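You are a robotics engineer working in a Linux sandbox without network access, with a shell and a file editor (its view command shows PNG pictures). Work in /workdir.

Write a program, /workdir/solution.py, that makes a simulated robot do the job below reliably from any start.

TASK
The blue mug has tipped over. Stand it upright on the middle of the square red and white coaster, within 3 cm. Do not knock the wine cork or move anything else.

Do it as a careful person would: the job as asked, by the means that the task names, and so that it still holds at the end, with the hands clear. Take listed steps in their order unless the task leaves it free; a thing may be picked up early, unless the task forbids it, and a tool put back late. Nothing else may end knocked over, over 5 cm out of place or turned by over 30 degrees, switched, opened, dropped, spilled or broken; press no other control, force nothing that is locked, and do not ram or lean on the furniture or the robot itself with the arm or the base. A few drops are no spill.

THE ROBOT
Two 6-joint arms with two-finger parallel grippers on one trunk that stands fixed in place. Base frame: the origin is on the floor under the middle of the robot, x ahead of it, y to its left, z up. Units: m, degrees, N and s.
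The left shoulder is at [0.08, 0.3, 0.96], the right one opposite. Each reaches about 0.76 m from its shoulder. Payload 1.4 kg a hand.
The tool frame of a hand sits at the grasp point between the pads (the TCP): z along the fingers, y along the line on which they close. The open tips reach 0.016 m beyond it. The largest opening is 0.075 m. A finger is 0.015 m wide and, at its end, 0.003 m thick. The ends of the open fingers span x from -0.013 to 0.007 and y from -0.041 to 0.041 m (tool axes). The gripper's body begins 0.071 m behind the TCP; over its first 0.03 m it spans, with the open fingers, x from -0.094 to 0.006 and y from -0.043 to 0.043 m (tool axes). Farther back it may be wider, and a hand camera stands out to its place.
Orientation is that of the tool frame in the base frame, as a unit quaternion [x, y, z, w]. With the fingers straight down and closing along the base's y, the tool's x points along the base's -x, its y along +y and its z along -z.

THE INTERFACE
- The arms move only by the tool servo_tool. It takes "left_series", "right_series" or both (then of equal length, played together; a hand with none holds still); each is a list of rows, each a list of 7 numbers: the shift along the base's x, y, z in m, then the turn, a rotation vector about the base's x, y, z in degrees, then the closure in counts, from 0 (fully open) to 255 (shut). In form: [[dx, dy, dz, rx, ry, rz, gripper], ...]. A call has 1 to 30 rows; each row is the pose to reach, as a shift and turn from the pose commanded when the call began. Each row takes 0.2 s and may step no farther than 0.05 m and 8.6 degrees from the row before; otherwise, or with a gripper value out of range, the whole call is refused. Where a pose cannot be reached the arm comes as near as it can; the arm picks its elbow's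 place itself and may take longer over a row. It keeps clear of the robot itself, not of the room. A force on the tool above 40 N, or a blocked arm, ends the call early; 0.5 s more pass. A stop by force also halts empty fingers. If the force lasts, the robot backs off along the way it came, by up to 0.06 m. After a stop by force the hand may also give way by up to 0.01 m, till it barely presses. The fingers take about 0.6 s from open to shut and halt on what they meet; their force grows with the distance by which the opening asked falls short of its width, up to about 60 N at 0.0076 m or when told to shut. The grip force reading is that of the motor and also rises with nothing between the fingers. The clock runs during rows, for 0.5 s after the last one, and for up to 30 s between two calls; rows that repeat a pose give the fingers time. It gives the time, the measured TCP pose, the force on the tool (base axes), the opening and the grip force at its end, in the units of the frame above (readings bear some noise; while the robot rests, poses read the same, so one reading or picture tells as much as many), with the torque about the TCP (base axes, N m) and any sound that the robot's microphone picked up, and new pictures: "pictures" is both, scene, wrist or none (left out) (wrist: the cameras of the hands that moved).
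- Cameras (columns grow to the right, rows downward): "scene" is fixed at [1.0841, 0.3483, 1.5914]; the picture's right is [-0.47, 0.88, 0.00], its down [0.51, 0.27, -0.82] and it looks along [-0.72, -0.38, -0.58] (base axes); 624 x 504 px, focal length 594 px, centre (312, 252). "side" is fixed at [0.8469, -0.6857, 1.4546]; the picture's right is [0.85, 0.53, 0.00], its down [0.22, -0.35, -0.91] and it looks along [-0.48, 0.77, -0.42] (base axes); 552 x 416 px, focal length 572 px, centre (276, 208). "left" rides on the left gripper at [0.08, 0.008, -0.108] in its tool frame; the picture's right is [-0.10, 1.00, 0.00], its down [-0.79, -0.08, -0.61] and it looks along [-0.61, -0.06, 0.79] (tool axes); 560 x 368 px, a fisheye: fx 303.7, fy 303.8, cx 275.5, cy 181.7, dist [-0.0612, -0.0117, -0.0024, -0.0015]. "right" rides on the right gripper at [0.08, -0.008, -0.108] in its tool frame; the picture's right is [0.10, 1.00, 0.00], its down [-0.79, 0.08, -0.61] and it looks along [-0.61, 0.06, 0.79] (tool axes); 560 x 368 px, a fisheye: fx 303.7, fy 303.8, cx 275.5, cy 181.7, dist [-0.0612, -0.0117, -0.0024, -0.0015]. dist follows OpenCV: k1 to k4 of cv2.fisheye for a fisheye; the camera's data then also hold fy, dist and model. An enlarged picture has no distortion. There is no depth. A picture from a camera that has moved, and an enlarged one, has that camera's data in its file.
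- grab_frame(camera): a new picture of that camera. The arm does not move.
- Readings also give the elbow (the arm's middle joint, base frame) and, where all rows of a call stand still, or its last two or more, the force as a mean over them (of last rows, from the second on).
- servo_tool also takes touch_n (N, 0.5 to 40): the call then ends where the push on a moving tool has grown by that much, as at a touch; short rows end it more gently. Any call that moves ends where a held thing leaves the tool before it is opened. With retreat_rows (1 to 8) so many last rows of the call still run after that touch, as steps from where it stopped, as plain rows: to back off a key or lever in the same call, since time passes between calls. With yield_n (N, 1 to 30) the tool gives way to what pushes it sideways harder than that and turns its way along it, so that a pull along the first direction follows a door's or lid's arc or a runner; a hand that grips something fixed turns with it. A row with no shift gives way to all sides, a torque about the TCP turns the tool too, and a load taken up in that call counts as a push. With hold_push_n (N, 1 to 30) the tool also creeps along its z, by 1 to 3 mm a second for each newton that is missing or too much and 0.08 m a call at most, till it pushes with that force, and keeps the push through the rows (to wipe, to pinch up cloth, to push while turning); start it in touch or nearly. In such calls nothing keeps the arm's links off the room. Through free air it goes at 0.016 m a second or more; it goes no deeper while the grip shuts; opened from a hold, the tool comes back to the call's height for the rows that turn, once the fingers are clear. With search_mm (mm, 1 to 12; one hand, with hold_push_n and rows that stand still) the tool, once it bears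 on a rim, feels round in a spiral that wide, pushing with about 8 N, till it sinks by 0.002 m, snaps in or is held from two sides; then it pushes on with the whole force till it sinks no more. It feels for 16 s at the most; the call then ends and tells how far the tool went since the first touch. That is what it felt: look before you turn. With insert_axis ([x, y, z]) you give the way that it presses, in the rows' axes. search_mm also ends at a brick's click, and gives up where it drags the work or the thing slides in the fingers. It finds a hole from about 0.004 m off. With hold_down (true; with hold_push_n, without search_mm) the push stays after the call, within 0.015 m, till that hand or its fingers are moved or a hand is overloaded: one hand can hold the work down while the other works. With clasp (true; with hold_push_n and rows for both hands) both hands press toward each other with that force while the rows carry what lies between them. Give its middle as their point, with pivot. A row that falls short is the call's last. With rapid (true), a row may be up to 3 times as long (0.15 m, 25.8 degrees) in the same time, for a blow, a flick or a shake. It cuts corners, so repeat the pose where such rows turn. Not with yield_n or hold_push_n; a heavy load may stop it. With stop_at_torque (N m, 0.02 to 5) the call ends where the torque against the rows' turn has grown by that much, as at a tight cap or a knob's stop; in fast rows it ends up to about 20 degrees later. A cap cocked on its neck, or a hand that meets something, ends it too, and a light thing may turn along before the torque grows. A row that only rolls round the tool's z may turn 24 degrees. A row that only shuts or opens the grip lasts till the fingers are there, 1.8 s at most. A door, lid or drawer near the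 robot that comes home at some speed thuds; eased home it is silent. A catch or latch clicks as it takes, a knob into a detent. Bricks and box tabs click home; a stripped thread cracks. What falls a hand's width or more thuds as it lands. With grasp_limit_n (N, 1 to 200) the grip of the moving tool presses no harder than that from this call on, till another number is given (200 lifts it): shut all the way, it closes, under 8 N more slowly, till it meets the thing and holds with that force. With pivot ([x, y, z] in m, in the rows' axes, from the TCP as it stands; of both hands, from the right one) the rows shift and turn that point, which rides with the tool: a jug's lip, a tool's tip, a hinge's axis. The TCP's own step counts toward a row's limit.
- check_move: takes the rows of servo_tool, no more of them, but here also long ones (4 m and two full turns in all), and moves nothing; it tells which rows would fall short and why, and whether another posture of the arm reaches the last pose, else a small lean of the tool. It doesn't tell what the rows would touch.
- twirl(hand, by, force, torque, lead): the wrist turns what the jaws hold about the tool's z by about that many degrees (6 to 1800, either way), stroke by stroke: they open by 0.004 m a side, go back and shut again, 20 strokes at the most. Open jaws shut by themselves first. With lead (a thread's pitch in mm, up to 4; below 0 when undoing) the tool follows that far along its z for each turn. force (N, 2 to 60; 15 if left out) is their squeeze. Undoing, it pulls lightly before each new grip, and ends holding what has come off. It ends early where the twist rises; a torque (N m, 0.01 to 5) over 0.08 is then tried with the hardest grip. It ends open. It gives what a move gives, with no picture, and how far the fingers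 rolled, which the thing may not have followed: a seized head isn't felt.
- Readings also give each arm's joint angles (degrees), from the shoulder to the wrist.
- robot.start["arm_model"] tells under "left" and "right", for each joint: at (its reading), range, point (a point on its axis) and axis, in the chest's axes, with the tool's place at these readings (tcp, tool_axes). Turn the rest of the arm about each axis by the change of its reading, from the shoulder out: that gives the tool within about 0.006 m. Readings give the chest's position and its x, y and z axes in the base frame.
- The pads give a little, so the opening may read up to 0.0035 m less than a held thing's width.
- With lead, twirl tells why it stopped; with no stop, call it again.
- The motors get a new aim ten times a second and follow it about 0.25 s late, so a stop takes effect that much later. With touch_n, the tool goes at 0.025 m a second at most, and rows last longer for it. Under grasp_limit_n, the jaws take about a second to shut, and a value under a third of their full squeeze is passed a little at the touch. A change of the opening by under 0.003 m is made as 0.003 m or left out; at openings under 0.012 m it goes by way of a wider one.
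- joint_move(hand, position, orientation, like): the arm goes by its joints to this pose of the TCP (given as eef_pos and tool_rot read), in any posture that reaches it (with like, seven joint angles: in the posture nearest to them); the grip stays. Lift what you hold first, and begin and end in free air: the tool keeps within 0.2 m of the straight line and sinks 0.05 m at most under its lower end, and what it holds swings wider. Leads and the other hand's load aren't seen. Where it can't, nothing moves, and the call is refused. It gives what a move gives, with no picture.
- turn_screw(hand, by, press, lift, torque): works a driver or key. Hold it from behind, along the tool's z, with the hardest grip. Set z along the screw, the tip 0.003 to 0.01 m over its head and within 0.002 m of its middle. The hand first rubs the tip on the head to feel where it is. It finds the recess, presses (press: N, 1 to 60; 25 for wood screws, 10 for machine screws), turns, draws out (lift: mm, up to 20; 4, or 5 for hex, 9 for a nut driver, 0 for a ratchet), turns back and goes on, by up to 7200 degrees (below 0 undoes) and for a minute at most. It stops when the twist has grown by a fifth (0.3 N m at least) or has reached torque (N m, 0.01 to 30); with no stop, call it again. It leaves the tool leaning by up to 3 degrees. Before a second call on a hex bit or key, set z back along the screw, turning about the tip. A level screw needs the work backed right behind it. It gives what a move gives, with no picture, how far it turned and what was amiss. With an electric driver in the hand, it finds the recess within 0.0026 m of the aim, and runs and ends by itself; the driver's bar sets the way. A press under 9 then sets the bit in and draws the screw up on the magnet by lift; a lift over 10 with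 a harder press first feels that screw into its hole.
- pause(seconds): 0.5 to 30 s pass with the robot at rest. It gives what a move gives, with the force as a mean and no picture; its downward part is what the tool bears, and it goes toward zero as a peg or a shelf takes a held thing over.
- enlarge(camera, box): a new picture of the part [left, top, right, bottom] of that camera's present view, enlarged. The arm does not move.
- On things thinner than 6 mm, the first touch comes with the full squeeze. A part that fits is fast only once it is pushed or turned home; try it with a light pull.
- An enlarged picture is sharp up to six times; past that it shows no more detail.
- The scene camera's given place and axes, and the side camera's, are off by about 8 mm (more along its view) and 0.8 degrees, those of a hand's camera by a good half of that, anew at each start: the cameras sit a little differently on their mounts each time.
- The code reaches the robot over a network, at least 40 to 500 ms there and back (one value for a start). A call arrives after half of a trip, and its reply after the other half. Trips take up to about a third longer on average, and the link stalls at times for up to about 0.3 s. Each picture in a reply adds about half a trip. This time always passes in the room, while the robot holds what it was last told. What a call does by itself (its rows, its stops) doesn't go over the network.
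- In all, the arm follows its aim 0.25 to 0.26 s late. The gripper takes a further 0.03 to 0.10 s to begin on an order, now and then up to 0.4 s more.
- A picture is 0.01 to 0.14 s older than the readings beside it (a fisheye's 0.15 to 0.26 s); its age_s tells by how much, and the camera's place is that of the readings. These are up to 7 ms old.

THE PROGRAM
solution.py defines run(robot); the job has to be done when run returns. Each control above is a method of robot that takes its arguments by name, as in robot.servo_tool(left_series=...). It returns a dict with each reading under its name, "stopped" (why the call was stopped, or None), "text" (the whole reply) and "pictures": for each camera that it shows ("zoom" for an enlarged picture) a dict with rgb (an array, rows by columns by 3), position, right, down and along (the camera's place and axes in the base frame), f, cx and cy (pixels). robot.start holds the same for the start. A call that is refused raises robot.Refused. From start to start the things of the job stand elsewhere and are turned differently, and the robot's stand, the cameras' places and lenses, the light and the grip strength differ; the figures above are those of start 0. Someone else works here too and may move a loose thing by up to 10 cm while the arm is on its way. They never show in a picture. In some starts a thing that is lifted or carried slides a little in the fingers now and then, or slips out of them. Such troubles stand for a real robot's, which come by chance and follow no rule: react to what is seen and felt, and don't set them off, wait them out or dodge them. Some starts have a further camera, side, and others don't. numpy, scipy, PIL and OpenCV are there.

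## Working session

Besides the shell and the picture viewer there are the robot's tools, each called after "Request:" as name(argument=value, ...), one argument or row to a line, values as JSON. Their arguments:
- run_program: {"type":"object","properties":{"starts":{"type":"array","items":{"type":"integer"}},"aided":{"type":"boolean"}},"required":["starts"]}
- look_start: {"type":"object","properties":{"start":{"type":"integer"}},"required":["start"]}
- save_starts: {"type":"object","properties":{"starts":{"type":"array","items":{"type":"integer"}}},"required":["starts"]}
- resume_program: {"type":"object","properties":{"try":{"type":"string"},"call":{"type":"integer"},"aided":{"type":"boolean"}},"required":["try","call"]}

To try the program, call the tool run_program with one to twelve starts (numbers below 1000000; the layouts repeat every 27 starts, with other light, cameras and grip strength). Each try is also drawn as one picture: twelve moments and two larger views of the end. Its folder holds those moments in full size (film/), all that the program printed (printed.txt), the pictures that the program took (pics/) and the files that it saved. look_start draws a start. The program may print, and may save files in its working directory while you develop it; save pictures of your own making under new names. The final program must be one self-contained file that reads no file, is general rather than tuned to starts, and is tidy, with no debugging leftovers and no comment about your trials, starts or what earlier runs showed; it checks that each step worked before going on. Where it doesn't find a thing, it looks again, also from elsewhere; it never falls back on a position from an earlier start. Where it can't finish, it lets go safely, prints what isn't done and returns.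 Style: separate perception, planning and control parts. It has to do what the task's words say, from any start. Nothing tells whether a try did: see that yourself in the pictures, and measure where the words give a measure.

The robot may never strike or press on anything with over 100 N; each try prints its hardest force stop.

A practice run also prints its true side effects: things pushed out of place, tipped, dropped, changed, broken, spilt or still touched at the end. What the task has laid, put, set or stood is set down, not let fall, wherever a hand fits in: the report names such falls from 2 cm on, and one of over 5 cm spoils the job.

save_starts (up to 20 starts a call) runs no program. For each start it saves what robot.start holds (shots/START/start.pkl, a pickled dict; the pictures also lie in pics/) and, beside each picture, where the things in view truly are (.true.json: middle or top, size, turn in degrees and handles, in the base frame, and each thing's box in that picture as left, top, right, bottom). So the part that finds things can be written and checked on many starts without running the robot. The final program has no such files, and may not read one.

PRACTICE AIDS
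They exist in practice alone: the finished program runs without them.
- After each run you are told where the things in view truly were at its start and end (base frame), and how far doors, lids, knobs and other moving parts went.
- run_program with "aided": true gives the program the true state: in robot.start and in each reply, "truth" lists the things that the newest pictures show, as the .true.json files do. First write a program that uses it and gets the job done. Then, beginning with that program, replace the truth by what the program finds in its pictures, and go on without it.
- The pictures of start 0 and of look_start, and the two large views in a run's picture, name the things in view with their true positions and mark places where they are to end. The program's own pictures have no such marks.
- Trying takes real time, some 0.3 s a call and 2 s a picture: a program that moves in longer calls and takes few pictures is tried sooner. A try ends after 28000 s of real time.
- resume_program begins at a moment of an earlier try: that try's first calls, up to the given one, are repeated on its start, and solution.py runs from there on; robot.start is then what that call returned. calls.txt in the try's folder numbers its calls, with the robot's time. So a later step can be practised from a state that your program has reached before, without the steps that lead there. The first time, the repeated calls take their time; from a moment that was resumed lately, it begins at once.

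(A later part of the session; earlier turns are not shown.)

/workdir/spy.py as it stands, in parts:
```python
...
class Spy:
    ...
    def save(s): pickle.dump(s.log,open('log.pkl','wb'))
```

View /tmp/c.png

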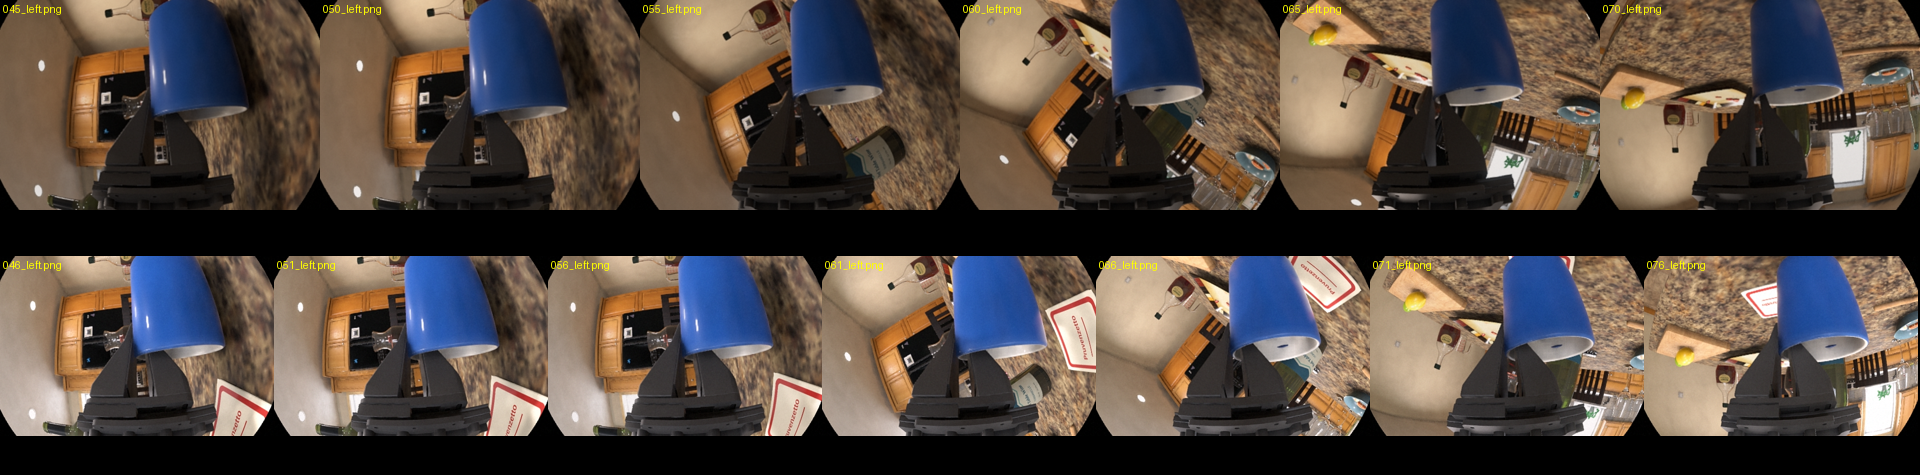

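Request:
run_program(
  starts=[1012,1013,1014,1015,1016,1017,1018,1019,1020,1021,1022,1023],
)

```text
start 1012: the program ran to its end; ended at 66 s after 85 calls; force stops 0; side effects: none; picture: runs/016_start1012/film.png
truly, at the start (base frame, m): mug middle [0.618, -0.093, 0.931], turned -8.0 degrees; coaster middle [0.619, 0.064, 0.901], turned 78.0 degrees; wine cork middle [0.6, 0.277, 0.919], turned -15.0 degrees; lemon middle [0.562, -0.31, 0.95], turned -112.0 degrees; wooden board middle [0.57, -0.37, 0.911], turned -90.0 degrees; lime middle [0.577, -0.45, 0.945], turned -62.0 degrees; serving drawer middle [0.626, -0.185, 0.761], slid to 0.0 (shut 0.0, open 0.4); bar drawer middle [0.626, 0.5, 0.762], slid to 0.0 (shut 0.0, open 0.4); wooden spoon middle [0.702, 0.35, 0.908], turned 92.0 degrees
truly, at the end (base frame, m): mug middle [0.636, 0.055, 0.949], turned -32.0 degrees; coaster middle [0.619, 0.064, 0.901], turned 78.0 degrees; wine cork middle [0.6, 0.277, 0.919], turned -15.0 degrees; lemon middle [0.562, -0.31, 0.95], turned -112.0 degrees; wooden board middle [0.57, -0.37, 0.911], turned -90.0 degrees
truly, parts that move: serving drawer slides from 0 (shut) to 400 (open) mm: 0 at the start, 0 to 0 on the way, 0 at the end; bar drawer slides from 0 (shut) to 400 (open) mm: 0 at the start, 0 to 0 on the way, 0 at the end; corkscrew worm turns from 0 (shut) to 90 (open) degrees: -0 at the start, -0 to -0 on the way, -0 at the end; corkscrew lever turns from 0 (shut) to 130 (open) degrees: 0 at the start, 0 to 0 on the way, 0 at the end
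The mug stands on the middle of the coaster.

start 1013: the program ran to its end; ended at 101 s after 84 calls; force stops 0; side effects: none; picture: runs/016_start1013/film.png
truly, at the start (base frame, m): mug middle [0.568, -0.093, 0.931], turned -8.0 degrees; coaster middle [0.439, 0.07, 0.901], turned 29.0 degrees; wine cork middle [0.531, 0.196, 0.919], turned 118.0 degrees; lemon middle [0.512, -0.31, 0.95], turned -112.0 degrees; wooden board middle [0.52, -0.37, 0.911], turned -90.0 degrees; lime middle [0.527, -0.45, 0.945], turned -62.0 degrees; serving drawer middle [0.576, -0.185, 0.761], slid to 0.0 (shut 0.0, open 0.4); wooden spoon middle [0.652, 0.35, 0.908], turned 92.0 degrees; bar drawer middle [0.576, 0.5, 0.762], slid to 0.0 (shut 0.0, open 0.4)
truly, at the end (base frame, m): mug middle [0.453, 0.066, 0.949], turned -2.0 degrees; coaster middle [0.439, 0.07, 0.901], turned 30.0 degrees; wine cork middle [0.531, 0.196, 0.919], turned 118.0 degrees; lemon middle [0.512, -0.31, 0.95], turned -112.0 degrees; wooden board middle [0.52, -0.37, 0.911], turned -90.0 degrees; lime middle [0.527, -0.45, 0.945], turned -62.0 degrees
truly, parts that move: serving drawer slides from 0 (shut) to 400 (open) mm: 0 at the start, 0 to 0 on the way, 0 at the end; bar drawer slides from 0 (shut) to 400 (open) mm: 0 at the start, 0 to 0 on the way, 0 at the end; corkscrew worm turns from 0 (shut) to 90 (open) degrees: -0 at the start, -0 to -0 on the way, -0 at the end
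The mug stands on the middle of the coaster.

start 1014: the program ran to its end; ended at 84 s after 91 calls; force stops 0; side effects: none; picture: runs/016_start1014/film.png
truly, at the start (base frame, m): mug middle [0.618, -0.093, 0.931], turned -8.0 degrees; coaster middle [0.458, 0.062, 0.901], turned 93.0 degrees; wine cork middle [0.621, 0.199, 0.919], turned -87.0 degrees; lemon middle [0.562, -0.31, 0.95], turned -112.0 degrees; wooden board middle [0.57, -0.37, 0.911], turned -90.0 degrees; lime middle [0.577, -0.45, 0.945], turned -62.0 degrees; serving drawer middle [0.626, -0.185, 0.761], slid to 0.0 (shut 0.0, open 0.4); bar drawer middle [0.626, 0.5, 0.762], slid to 0.0 (shut 0.0, open 0.4); wooden spoon middle [0.702, 0.35, 0.908], turned 92.0 degrees
truly, at the end (base frame, m): mug middle [0.472, 0.057, 0.949], turned -2.0 degrees; coaster middle [0.458, 0.062, 0.901], turned 93.0 degrees; wine cork middle [0.621, 0.199, 0.919], turned -87.0 degrees; lemon middle [0.562, -0.31, 0.95], turned -112.0 degrees; wooden board middle [0.57, -0.37, 0.911], turned -90.0 degrees
truly, parts that move: serving drawer slides from 0 (shut) to 400 (open) mm: 0 at the start, 0 to 0 on the way, 0 at the end; bar drawer slides from 0 (shut) to 400 (open) mm: 0 at the start, 0 to 0 on the way, 0 at the end; corkscrew worm turns from 0 (shut) to 90 (open) degrees: -0 at the start, -0 to -0 on the way, -0 at the end; corkscrew lever turns from 0 (shut) to 130 (open) degrees: 0 at the start, 0 to 0 on the way, 0 at the end
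The mug stands on the middle of the coaster.

start 1015: the program ran to its end; ended at 71 s after 101 calls; force stops 0; side effects: none; picture: runs/016_start1015/film.png
truly, at the start (base frame, m): mug middle [0.618, -0.093, 0.931], turned -8.0 degrees; coaster middle [0.474, 0.376, 0.901], turned 35.0 degrees; wine cork middle [0.6, 0.38, 0.919], turned 153.0 degrees; lemon middle [0.562, -0.31, 0.95], turned -112.0 degrees; wooden board middle [0.57, -0.37, 0.911], turned -90.0 degrees; lime middle [0.577, -0.45, 0.945], turned -62.0 degrees; serving drawer middle [0.626, -0.185, 0.761], slid to 0.0 (shut 0.0, open 0.4); bar drawer middle [0.626, 0.5, 0.762], slid to 0.0 (shut 0.0, open 0.4); wooden spoon middle [0.702, 0.35, 0.908], turned 92.0 degrees
truly, at the end (base frame, m): mug middle [0.484, 0.378, 0.949], turned 23.0 degrees; coaster middle [0.474, 0.376, 0.901], turned 35.0 degrees; wine cork middle [0.6, 0.38, 0.919], turned 153.0 degrees; lemon middle [0.562, -0.31, 0.95], turned -112.0 degrees
truly, parts that move: serving drawer slides from 0 (shut) to 400 (open) mm: 0 at the start, 0 to 0 on the way, 0 at the end; bar drawer slides from 0 (shut) to 400 (open) mm: 0 at the start, 0 to 0 on the way, 0 at the end; corkscrew worm turns from 0 (shut) to 90 (open) degrees: -0 at the start, -0 to -0 on the way, -0 at the end; corkscrew lever turns from 0 (shut) to 130 (open) degrees: 0 at the start, 0 to 0 on the way, 0 at the end
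The mug stands on the middle of the coaster.

start 1016: the program ran to its end; ended at 85 s after 123 calls; force stops 0; side effects: none; picture: runs/016_start1016/film.png
truly, at the start (base frame, m): mug middle [0.618, -0.093, 0.931], turned -8.0 degrees; coaster middle [0.486, 0.069, 0.901], turned 172.0 degrees; wine cork middle [0.453, 0.171, 0.919], turned -167.0 degrees; lemon middle [0.562, -0.31, 0.95], turned -112.0 degrees; wooden board middle [0.57, -0.37, 0.911], turned -90.0 degrees; lime middle [0.577, -0.45, 0.945], turned -62.0 degrees; serving drawer middle [0.626, -0.185, 0.761], slid to 0.0 (shut 0.0, open 0.4); bar drawer middle [0.626, 0.5, 0.762], slid to 0.0 (shut 0.0, open 0.4); wooden spoon middle [0.702, 0.35, 0.908], turned 92.0 degrees
truly, at the end (base frame, m): mug middle [0.497, 0.066, 0.949], turned -12.0 degrees; coaster middle [0.486, 0.069, 0.901], turned 172.0 degrees; wine cork middle [0.453, 0.171, 0.919], turned -167.0 degrees; lemon middle [0.562, -0.31, 0.95], turned -112.0 degrees; wooden board middle [0.57, -0.37, 0.911], turned -90.0 degrees
truly, parts that move: serving drawer slides from 0 (shut) to 400 (open) mm: 0 at the start, 0 to 0 on the way, 0 at the end; bar drawer slides from 0 (shut) to 400 (open) mm: 0 at the start, 0 to 0 on the way, 0 at the end
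The mug stands on the middle of the coaster.

start 1017: the program ran to its end; ended at 93 s after 97 calls; force stops 0; side effects: none; picture: runs/016_start1017/film.png
truly, at the start (base frame, m): mug middle [0.618, -0.043, 0.931], turned -8.0 degrees; coaster middle [0.536, 0.123, 0.901], turned -148.0 degrees; wine cork middle [0.556, 0.412, 0.919], turned -87.0 degrees; wooden board middle [0.57, -0.32, 0.911], turned -90.0 degrees; lemon middle [0.562, -0.26, 0.95], turned -112.0 degrees; lime middle [0.577, -0.4, 0.945], turned -62.0 degrees; serving drawer middle [0.626, -0.135, 0.761], slid to 0.0 (shut 0.0, open 0.4); wooden spoon middle [0.702, 0.4, 0.908], turned 92.0 degrees; bar drawer middle [0.626, 0.55, 0.762], slid to 0.0 (shut 0.0, open 0.4)
truly, at the end (base frame, m): mug middle [0.548, 0.12, 0.949], turned 10.0 degrees; coaster middle [0.536, 0.123, 0.901], turned -148.0 degrees; wine cork middle [0.556, 0.412, 0.919], turned -87.0 degrees; lemon middle [0.562, -0.26, 0.95], turned -112.0 degrees; wooden board middle [0.57, -0.32, 0.911], turned -90.0 degrees
truly, parts that move: serving drawer slides from 0 (shut) to 400 (open) mm: 0 at the start, 0 to 0 on the way, 0 at the end; bar drawer slides from 0 (shut) to 400 (open) mm: 0 at the start, 0 to 0 on the way, 0 at the end; corkscrew worm turns from 0 (shut) to 90 (open) degrees: -0 at the start, -0 to -0 on the way, -0 at the end; corkscrew lever turns from 0 (shut) to 130 (open) degrees: 0 at the start, 0 to 0 on the way, 0 at the end
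The mug stands on the middle of the coaster.

start 1018: the program ran to its end; ended at 174 s after 203 calls; force stops 0; side effects: none; picture: runs/016_start1018/film.png
truly, at the start (base frame, m): mug middle [0.618, -0.143, 0.931], turned -8.0 degrees; coaster middle [0.468, 0.1, 0.901], turned 150.0 degrees; wine cork middle [0.442, 0.2, 0.919], turned -37.0 degrees; lemon middle [0.562, -0.36, 0.95], turned -112.0 degrees; wooden board middle [0.57, -0.42, 0.911], turned -90.0 degrees; lime middle [0.577, -0.5, 0.945], turned -62.0 degrees; serving drawer middle [0.626, -0.236, 0.761], slid to 0.0 (shut 0.0, open 0.4); bar drawer middle [0.626, 0.45, 0.762], slid to 0.0 (shut 0.0, open 0.4); wooden spoon middle [0.702, 0.3, 0.908], turned 92.0 degrees
truly, at the end (base frame, m): mug middle [0.476, 0.108, 0.949], turned 38.0 degrees; coaster middle [0.468, 0.1, 0.901], turned 150.0 degrees; wine cork middle [0.442, 0.2, 0.919], turned -37.0 degrees; lemon middle [0.562, -0.36, 0.95], turned -112.0 degrees
truly, parts that move: serving drawer slides from 0 (shut) to 400 (open) mm: 0 at the start, 0 to 0 on the way, 0 at the end; bar drawer slides from 0 (shut) to 400 (open) mm: 0 at the start, 0 to 0 on the way, 0 at the end; corkscrew worm turns from 0 (shut) to 90 (open) degrees: -0 at the start, -0 to -0 on the way, -0 at the end; corkscrew lever turns from 0 (shut) to 130 (open) degrees: 0 at the start, 0 to 0 on the way, 0 at the end
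The mug stands on the middle of the coaster.

start 1019: the program ran to its end; ended at 176 s after 185 calls; force stops 0; side effects: none; picture: runs/016_start1019/film.png
truly, at the start (base frame, m): mug middle [0.618, -0.143, 0.931], turned -8.0 degrees; coaster middle [0.564, 0.029, 0.901], turned -32.0 degrees; wine cork middle [0.643, 0.169, 0.919], turned 152.0 degrees; lemon middle [0.562, -0.36, 0.95], turned -112.0 degrees; wooden board middle [0.57, -0.42, 0.911], turned -90.0 degrees; lime middle [0.577, -0.5, 0.945], turned -62.0 degrees; serving drawer middle [0.626, -0.236, 0.761], slid to 0.0 (shut 0.0, open 0.4); bar drawer middle [0.626, 0.45, 0.762], slid to 0.0 (shut 0.0, open 0.4); wooden spoon middle [0.702, 0.3, 0.908], turned 92.0 degrees
truly, at the end (base frame, m): mug middle [0.577, 0.03, 0.949], turned 11.0 degrees; coaster middle [0.564, 0.029, 0.901], turned -32.0 degrees; wine cork middle [0.643, 0.169, 0.919], turned 152.0 degrees; lemon middle [0.562, -0.36, 0.95], turned -112.0 degrees; wooden board middle [0.57, -0.42, 0.911], turned -90.0 degrees
truly, parts that move: serving drawer slides from 0 (shut) to 400 (open) mm: 0 at the start, 0 to 0 on the way, 0 at the end; bar drawer slides from 0 (shut) to 400 (open) mm: 0 at the start, 0 to 0 on the way, 0 at the end; corkscrew lever turns from 0 (shut) to 130 (open) degrees: 0 at the start, 0 to 0 on the way, 0 at the end; corkscrew worm turns from 0 (shut) to 90 (open) degrees: -0 at the start, -0 to -0 on the way, -0 at the end
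The mug stands on the middle of the coaster.

start 1020: the program ran to its end; ended at 80 s after 101 calls; force stops 0; side effects: none; picture: runs/016_start1020/film.png
truly, at the start (base frame, m): mug middle [0.618, -0.143, 0.931], turned -8.0 degrees; coaster middle [0.5, 0.09, 0.901], turned 35.0 degrees; wine cork middle [0.474, 0.259, 0.919], turned -36.0 degrees; lemon middle [0.562, -0.36, 0.95], turned -112.0 degrees; wooden board middle [0.57, -0.42, 0.911], turned -90.0 degrees; lime middle [0.577, -0.5, 0.945], turned -62.0 degrees; serving drawer middle [0.626, -0.236, 0.761], slid to 0.0 (shut 0.0, open 0.4); bar drawer middle [0.626, 0.45, 0.762], slid to 0.0 (shut 0.0, open 0.4); wooden spoon middle [0.702, 0.3, 0.908], turned 92.0 degrees
truly, at the end (base frame, m): mug middle [0.511, 0.088, 0.949], turned -2.0 degrees; coaster middle [0.5, 0.09, 0.901], turned 35.0 degrees; wine cork middle [0.474, 0.259, 0.919], turned -36.0 degrees; lemon middle [0.562, -0.36, 0.95], turned -112.0 degrees; wooden board middle [0.57, -0.42, 0.911], turned -90.0 degrees
truly, parts that move: serving drawer slides from 0 (shut) to 400 (open) mm: 0 at the start, 0 to 0 on the way, 0 at the end; bar drawer slides from 0 (shut) to 400 (open) mm: 0 at the start, 0 to 0 on the way, 0 at the end; corkscrew worm turns from 0 (shut) to 90 (open) degrees: -0 at the start, -0 to -0 on the way, -0 at the end; corkscrew lever turns from 0 (shut) to 130 (open) degrees: 0 at the start, 0 to 0 on the way, 0 at the end
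The mug stands on the middle of the coaster.

start 1021: the program ran to its end; ended at 66 s after 86 calls; force stops 0; side effects: none; picture: runs/016_start1021/film.png
truly, at the start (base frame, m): mug middle [0.618, -0.043, 0.931], turned -8.0 degrees; coaster middle [0.45, 0.139, 0.901], turned 5.0 degrees; wine cork middle [0.559, 0.268, 0.919], turned -143.0 degrees; lemon middle [0.562, -0.26, 0.95], turned -112.0 degrees; wooden board middle [0.57, -0.32, 0.911], turned -90.0 degrees; lime middle [0.577, -0.4, 0.945], turned -62.0 degrees; serving drawer middle [0.626, -0.135, 0.761], slid to 0.0 (shut 0.0, open 0.4); wooden spoon middle [0.702, 0.4, 0.908], turned 92.0 degrees; bar drawer middle [0.626, 0.55, 0.762], slid to 0.0 (shut 0.0, open 0.4)
truly, at the end (base frame, m): mug middle [0.462, 0.135, 0.949], turned -11.0 degrees; coaster middle [0.45, 0.139, 0.901], turned 5.0 degrees; wine cork middle [0.559, 0.268, 0.919], turned -143.0 degrees; lemon middle [0.562, -0.26, 0.95], turned -112.0 degrees; wooden board middle [0.57, -0.32, 0.911], turned -90.0 degrees; lime middle [0.577, -0.4, 0.945], turned -62.0 degrees
truly, parts that move: serving drawer slides from 0 (shut) to 400 (open) mm: 0 at the start, 0 to 0 on the way, 0 at the end; bar drawer slides from 0 (shut) to 400 (open) mm: 0 at the start, 0 to 0 on the way, 0 at the end; corkscrew worm turns from 0 (shut) to 90 (open) degrees: -0 at the start, -0 to -0 on the way, -0 at the end; corkscrew lever turns from 0 (shut) to 130 (open) degrees: 0 at the start, 0 to 0 on the way, 0 at the end
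The mug stands on the middle of the coaster.

start 1022: the program ran to its end; ended at 68 s after 96 calls; force stops 0; side effects: none; picture: runs/016_start1022/film.png
truly, at the start (base frame, m): mug middle [0.668, -0.093, 0.931], turned -8.0 degrees; coaster middle [0.538, 0.097, 0.901], turned 101.0 degrees; wine cork middle [0.679, 0.151, 0.919], turned -28.0 degrees; lemon middle [0.612, -0.31, 0.95], turned -112.0 degrees; wooden board middle [0.62, -0.37, 0.911], turned -90.0 degrees; lime middle [0.627, -0.45, 0.945], turned -62.0 degrees; serving drawer middle [0.676, -0.186, 0.761], slid to 0.0 (shut 0.0, open 0.4); wooden spoon middle [0.752, 0.35, 0.908], turned 92.0 degrees; bar drawer middle [0.676, 0.5, 0.762], slid to 0.0 (shut 0.0, open 0.4)
truly, at the end (base frame, m): mug middle [0.549, 0.08, 0.949], turned -33.0 degrees; coaster middle [0.538, 0.097, 0.901], turned 101.0 degrees; wine cork middle [0.679, 0.151, 0.919], turned -28.0 degrees; lemon middle [0.612, -0.31, 0.95], turned -112.0 degrees; wooden board middle [0.62, -0.37, 0.911], turned -90.0 degrees
truly, parts that move: serving drawer slides from 0 (shut) to 400 (open) mm: 0 at the start, 0 to 0 on the way, 0 at the end; bar drawer slides from 0 (shut) to 400 (open) mm: 0 at the start, 0 to 0 on the way, 0 at the end; corkscrew worm turns from 0 (shut) to 90 (open) degrees: -0 at the start, -0 to -0 on the way, -0 at the end; corkscrew lever turns from 0 (shut) to 130 (open) degrees: 0 at the start, 0 to 0 on the way, 0 at the end
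The mug stands on the middle of the coaster.

start 1023: the program ran to its end; ended at 80 s after 91 calls; force stops 0; side effects: none; picture: runs/016_start1023/film.png
truly, at the start (base frame, m): mug middle [0.618, -0.143, 0.931], turned -8.0 degrees; coaster middle [0.526, 0.146, 0.901], turned 24.0 degrees; wine cork middle [0.63, 0.167, 0.919], turned -9.0 degrees; lemon middle [0.562, -0.36, 0.95], turned -112.0 degrees; wooden board middle [0.57, -0.42, 0.911], turned -90.0 degrees; lime middle [0.577, -0.5, 0.945], turned -62.0 degrees; serving drawer middle [0.626, -0.236, 0.761], slid to 0.0 (shut 0.0, open 0.4); bar drawer middle [0.626, 0.45, 0.762], slid to 0.0 (shut 0.0, open 0.4); wooden spoon middle [0.702, 0.3, 0.908], turned 92.0 degrees
truly, at the end (base frame, m): mug middle [0.534, 0.134, 0.949], turned -25.0 degrees; coaster middle [0.526, 0.146, 0.901], turned 24.0 degrees; wine cork middle [0.63, 0.167, 0.919], turned -9.0 degrees; lemon middle [0.562, -0.36, 0.95], turned -112.0 degrees
truly, parts that move: serving drawer slides from 0 (shut) to 400 (open) mm: 0 at the start, 0 to 0 on the way, 0 at the end; bar drawer slides from 0 (shut) to 400 (open) mm: 0 at the start, 0 to 0 on the way, 0 at the end; corkscrew worm turns from 0 (shut) to 90 (open) degrees: -0 at the start, -0 to -0 on the way, -0 at the end; corkscrew lever turns from 0 (shut) to 130 (open) degrees: 0 at the start, 0 to 0 on the way, 0 at the end
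The mug stands on the middle of the coaster.
```

View /workdir/runs/016_start1018/film.png

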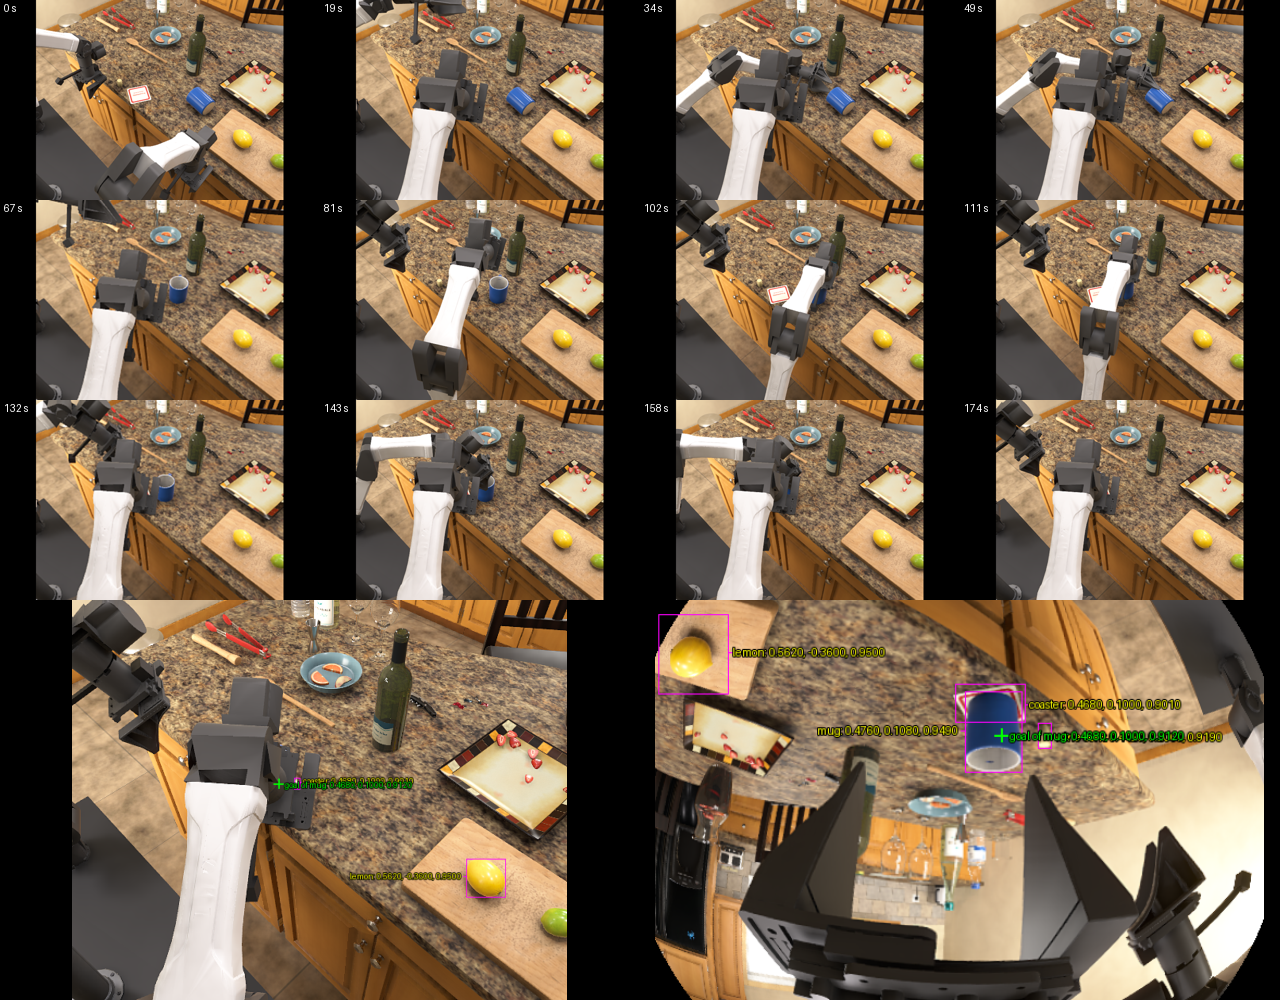

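View /workdir/runs/016_start1019/film.png

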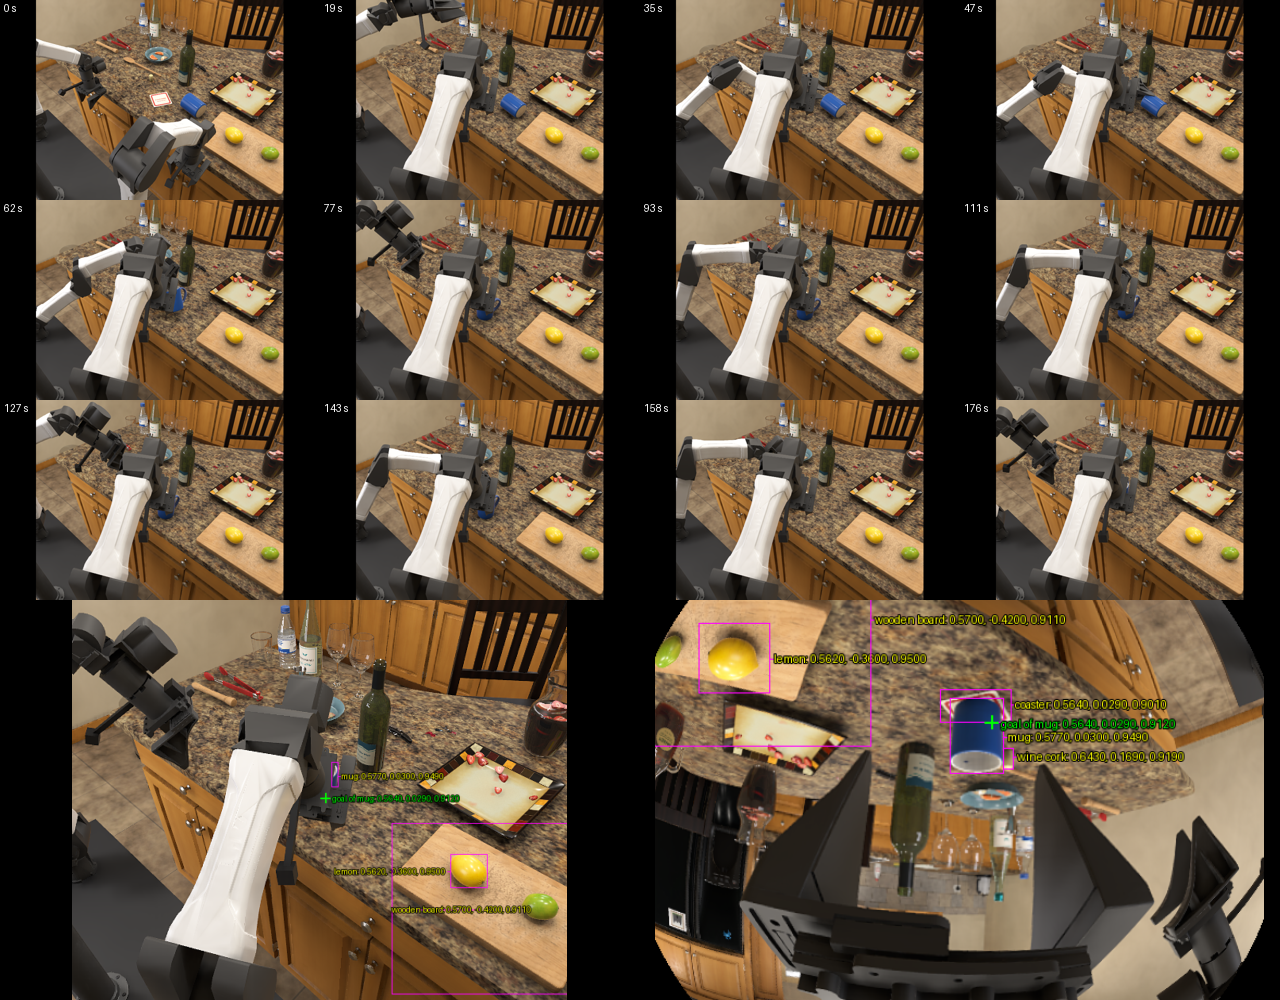

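View /workdir/runs/016_start1016/film.png

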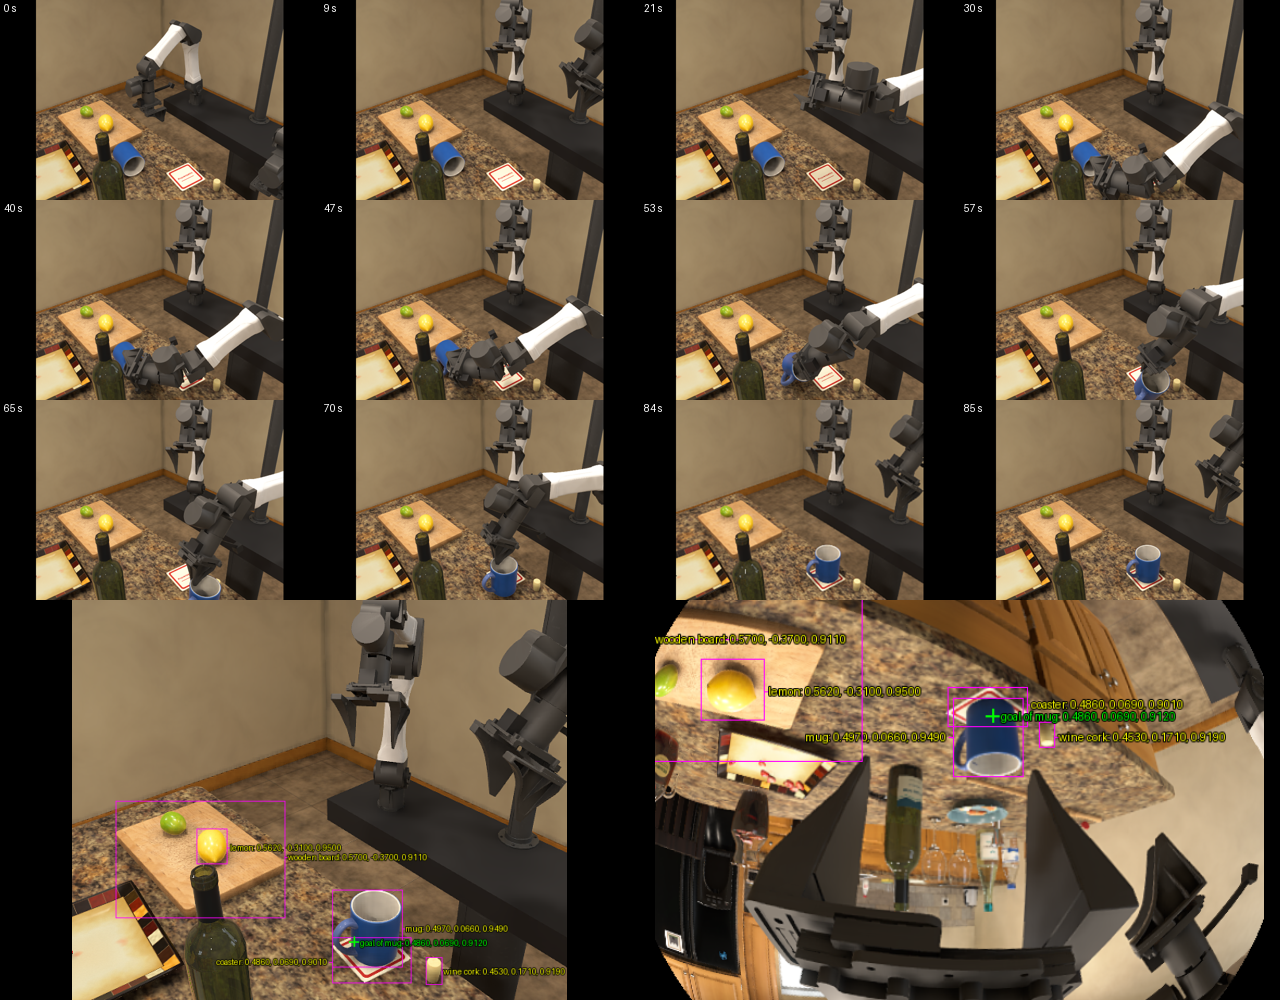

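```bash
cd /workdir && cat > grid.py <<'EOF'
import sys,glob,os
from PIL import Image,ImageDraw
run,a,b,c,out=sys.argv[1],int(sys.argv[2]),int(sys.argv[3]),sys.argv[4],sys.argv[5]
fs=[f for f in sorted(glob.glob(f'runs/{run}/pics/*_{c}.png')) if a<=int(os.path.basename(f).split('_')[0])<=b]
n=6;w=320;h=215 if c in('left','right') else 250
S=Image.new('RGB',(n*w,h*((len(fs)+n-1)//n)))
for i,f in enumerate(fs):
    im=Image.open(f).convert('RGB');im.thumbnail((w,h));p=(i%n*w,i//n*h);S.paste(im,p);ImageDraw.Draw(S).text((p[0]+3,p[1]+3),os.path.basename(f),fill='yellow')
S.save(out)
EOF
python3 grid.py 016_start1018 40 220 left /tmp/a.png; python3 grid.py 016_start1019 40 220 left /tmp/b.png; python3 grid.py 016_start1018 40 220 right /tmp/c.png; ls runs/016_start1018/pics | grep png | tr '\n' ' '; echo; ls runs/016_start1019/pics | grep png | tr '\n' ' '
```

```text
000_left.png 000_right.png 000_scene.png 000_side.png 006_scene.png 007_side.png 008_left.png 009_right.png 012_scene.png 013_side.png 014_right.png 016_scene.png 017_side.png 018_right.png 022_scene.png 023_side.png 024_right.png 025_left.png 028_scene.png 029_side.png 030_right.png 031_left.png 034_scene.png 035_side.png 036_right.png 037_left.png 040_scene.png 041_side.png 042_right.png 043_left.png 046_scene.png 047_side.png 048_right.png 049_left.png 051_scene.png 052_side.png 053_right.png 054_left.png 056_scene.png 057_side.png 058_right.png 059_left.png 061_scene.png 062_side.png 063_right.png 064_left.png 066_scene.png 067_side.png 068_right.png 069_left.png 076_scene.png 077_side.png 078_left.png 079_right.png 082_scene.png 083_side.png 084_left.png 086_scene.png 087_side.png 088_left.png 090_scene.png 091_side.png 092_left.png 093_right.png 096_scene.png 097_side.png 098_left.png 099_right.png 102_scene.png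 103_side.png 104_left.png 105_right.png 108_scene.png 109_side.png 110_left.png 111_right.png 114_scene.png 115_side.png 116_left.png 117_right.png 119_scene.png 120_side.png 121_left.png 122_right.png 124_scene.png 125_side.png 126_left.png 127_right.png 129_scene.png 130_side.png 131_left.png 132_right.png 134_scene.png 135_side.png 136_left.png 137_right.png 139_scene.png 140_side.png 141_left.png 142_right.png 148_scene.png 149_side.png 150_left.png 151_right.png 154_scene.png 155_side.png 156_right.png 158_scene.png 159_side.png 160_right.png 162_scene.png 163_side.png 164_right.png 165_left.png 168_scene.png 169_side.png 170_right.png 171_left.png 173_scene.png 174_side.png 175_right.png 176_left.png 179_scene.png 180_side.png 181_right.png 182_left.png 185_scene.png 186_side.png 187_right.png 188_left.png 190_scene.png 191_side.png 192_right.png 193_left.png 195_scene.png 196_side.png 197_right.png 198_left.png 200_scene.png 201_side.png 202_right.png 203_left.png 207_scene.png 208_side.png 209_left.png 210_right.png 
000_left.png 000_right.png 000_scene.png 000_side.png 006_scene.png 007_side.png 008_left.png 009_right.png 012_scene.png 013_side.png 014_right.png 016_scene.png 017_side.png 018_right.png 022_scene.png 023_side.png 024_right.png 025_left.png 027_scene.png 028_side.png 029_right.png 030_left.png 032_scene.png 033_side.png 034_right.png 035_left.png 037_scene.png 038_side.png 039_right.png 040_left.png 044_scene.png 045_side.png 046_right.png 047_left.png 049_scene.png 050_side.png 051_right.png 052_left.png 054_scene.png 055_side.png 056_right.png 057_left.png 059_scene.png 060_side.png 061_right.png 062_left.png 064_scene.png 065_side.png 066_right.png 067_left.png 069_scene.png 070_side.png 071_right.png 072_left.png 074_scene.png 075_side.png 076_right.png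 077_left.png 082_scene.png 083_side.png 084_left.png 085_right.png 088_scene.png 089_side.png 090_right.png 092_scene.png 093_side.png 094_right.png 096_scene.png 097_side.png 098_right.png 099_left.png 102_scene.png 103_side.png 104_right.png 105_left.png 108_scene.png 109_side.png 110_right.png 111_left.png 114_scene.png 115_side.png 116_right.png 117_left.png 119_scene.png 120_side.png 121_right.png 122_left.png 127_scene.png 128_side.png 129_left.png 130_right.png 133_scene.png 134_side.png 135_right.png 137_scene.png 138_side.png 139_right.png 141_scene.png 142_side.png 143_right.png 144_left.png 146_scene.png 147_side.png 148_right.png 149_left.png 152_scene.png 153_side.png 154_right.png 155_left.png 158_scene.png 159_side.png 160_right.png 161_left.png 163_scene.png 164_side.png 165_right.png 166_left.png 168_scene.png 169_side.png 170_right.png 171_left.png 173_scene.png 174_side.png 175_right.png 176_left.png 178_scene.png 179_side.png 180_right.png 181_left.png 183_scene.png 184_side.png 185_right.png 186_left.png 190_scene.png 191_side.png 192_left.png 193_right.png 
```

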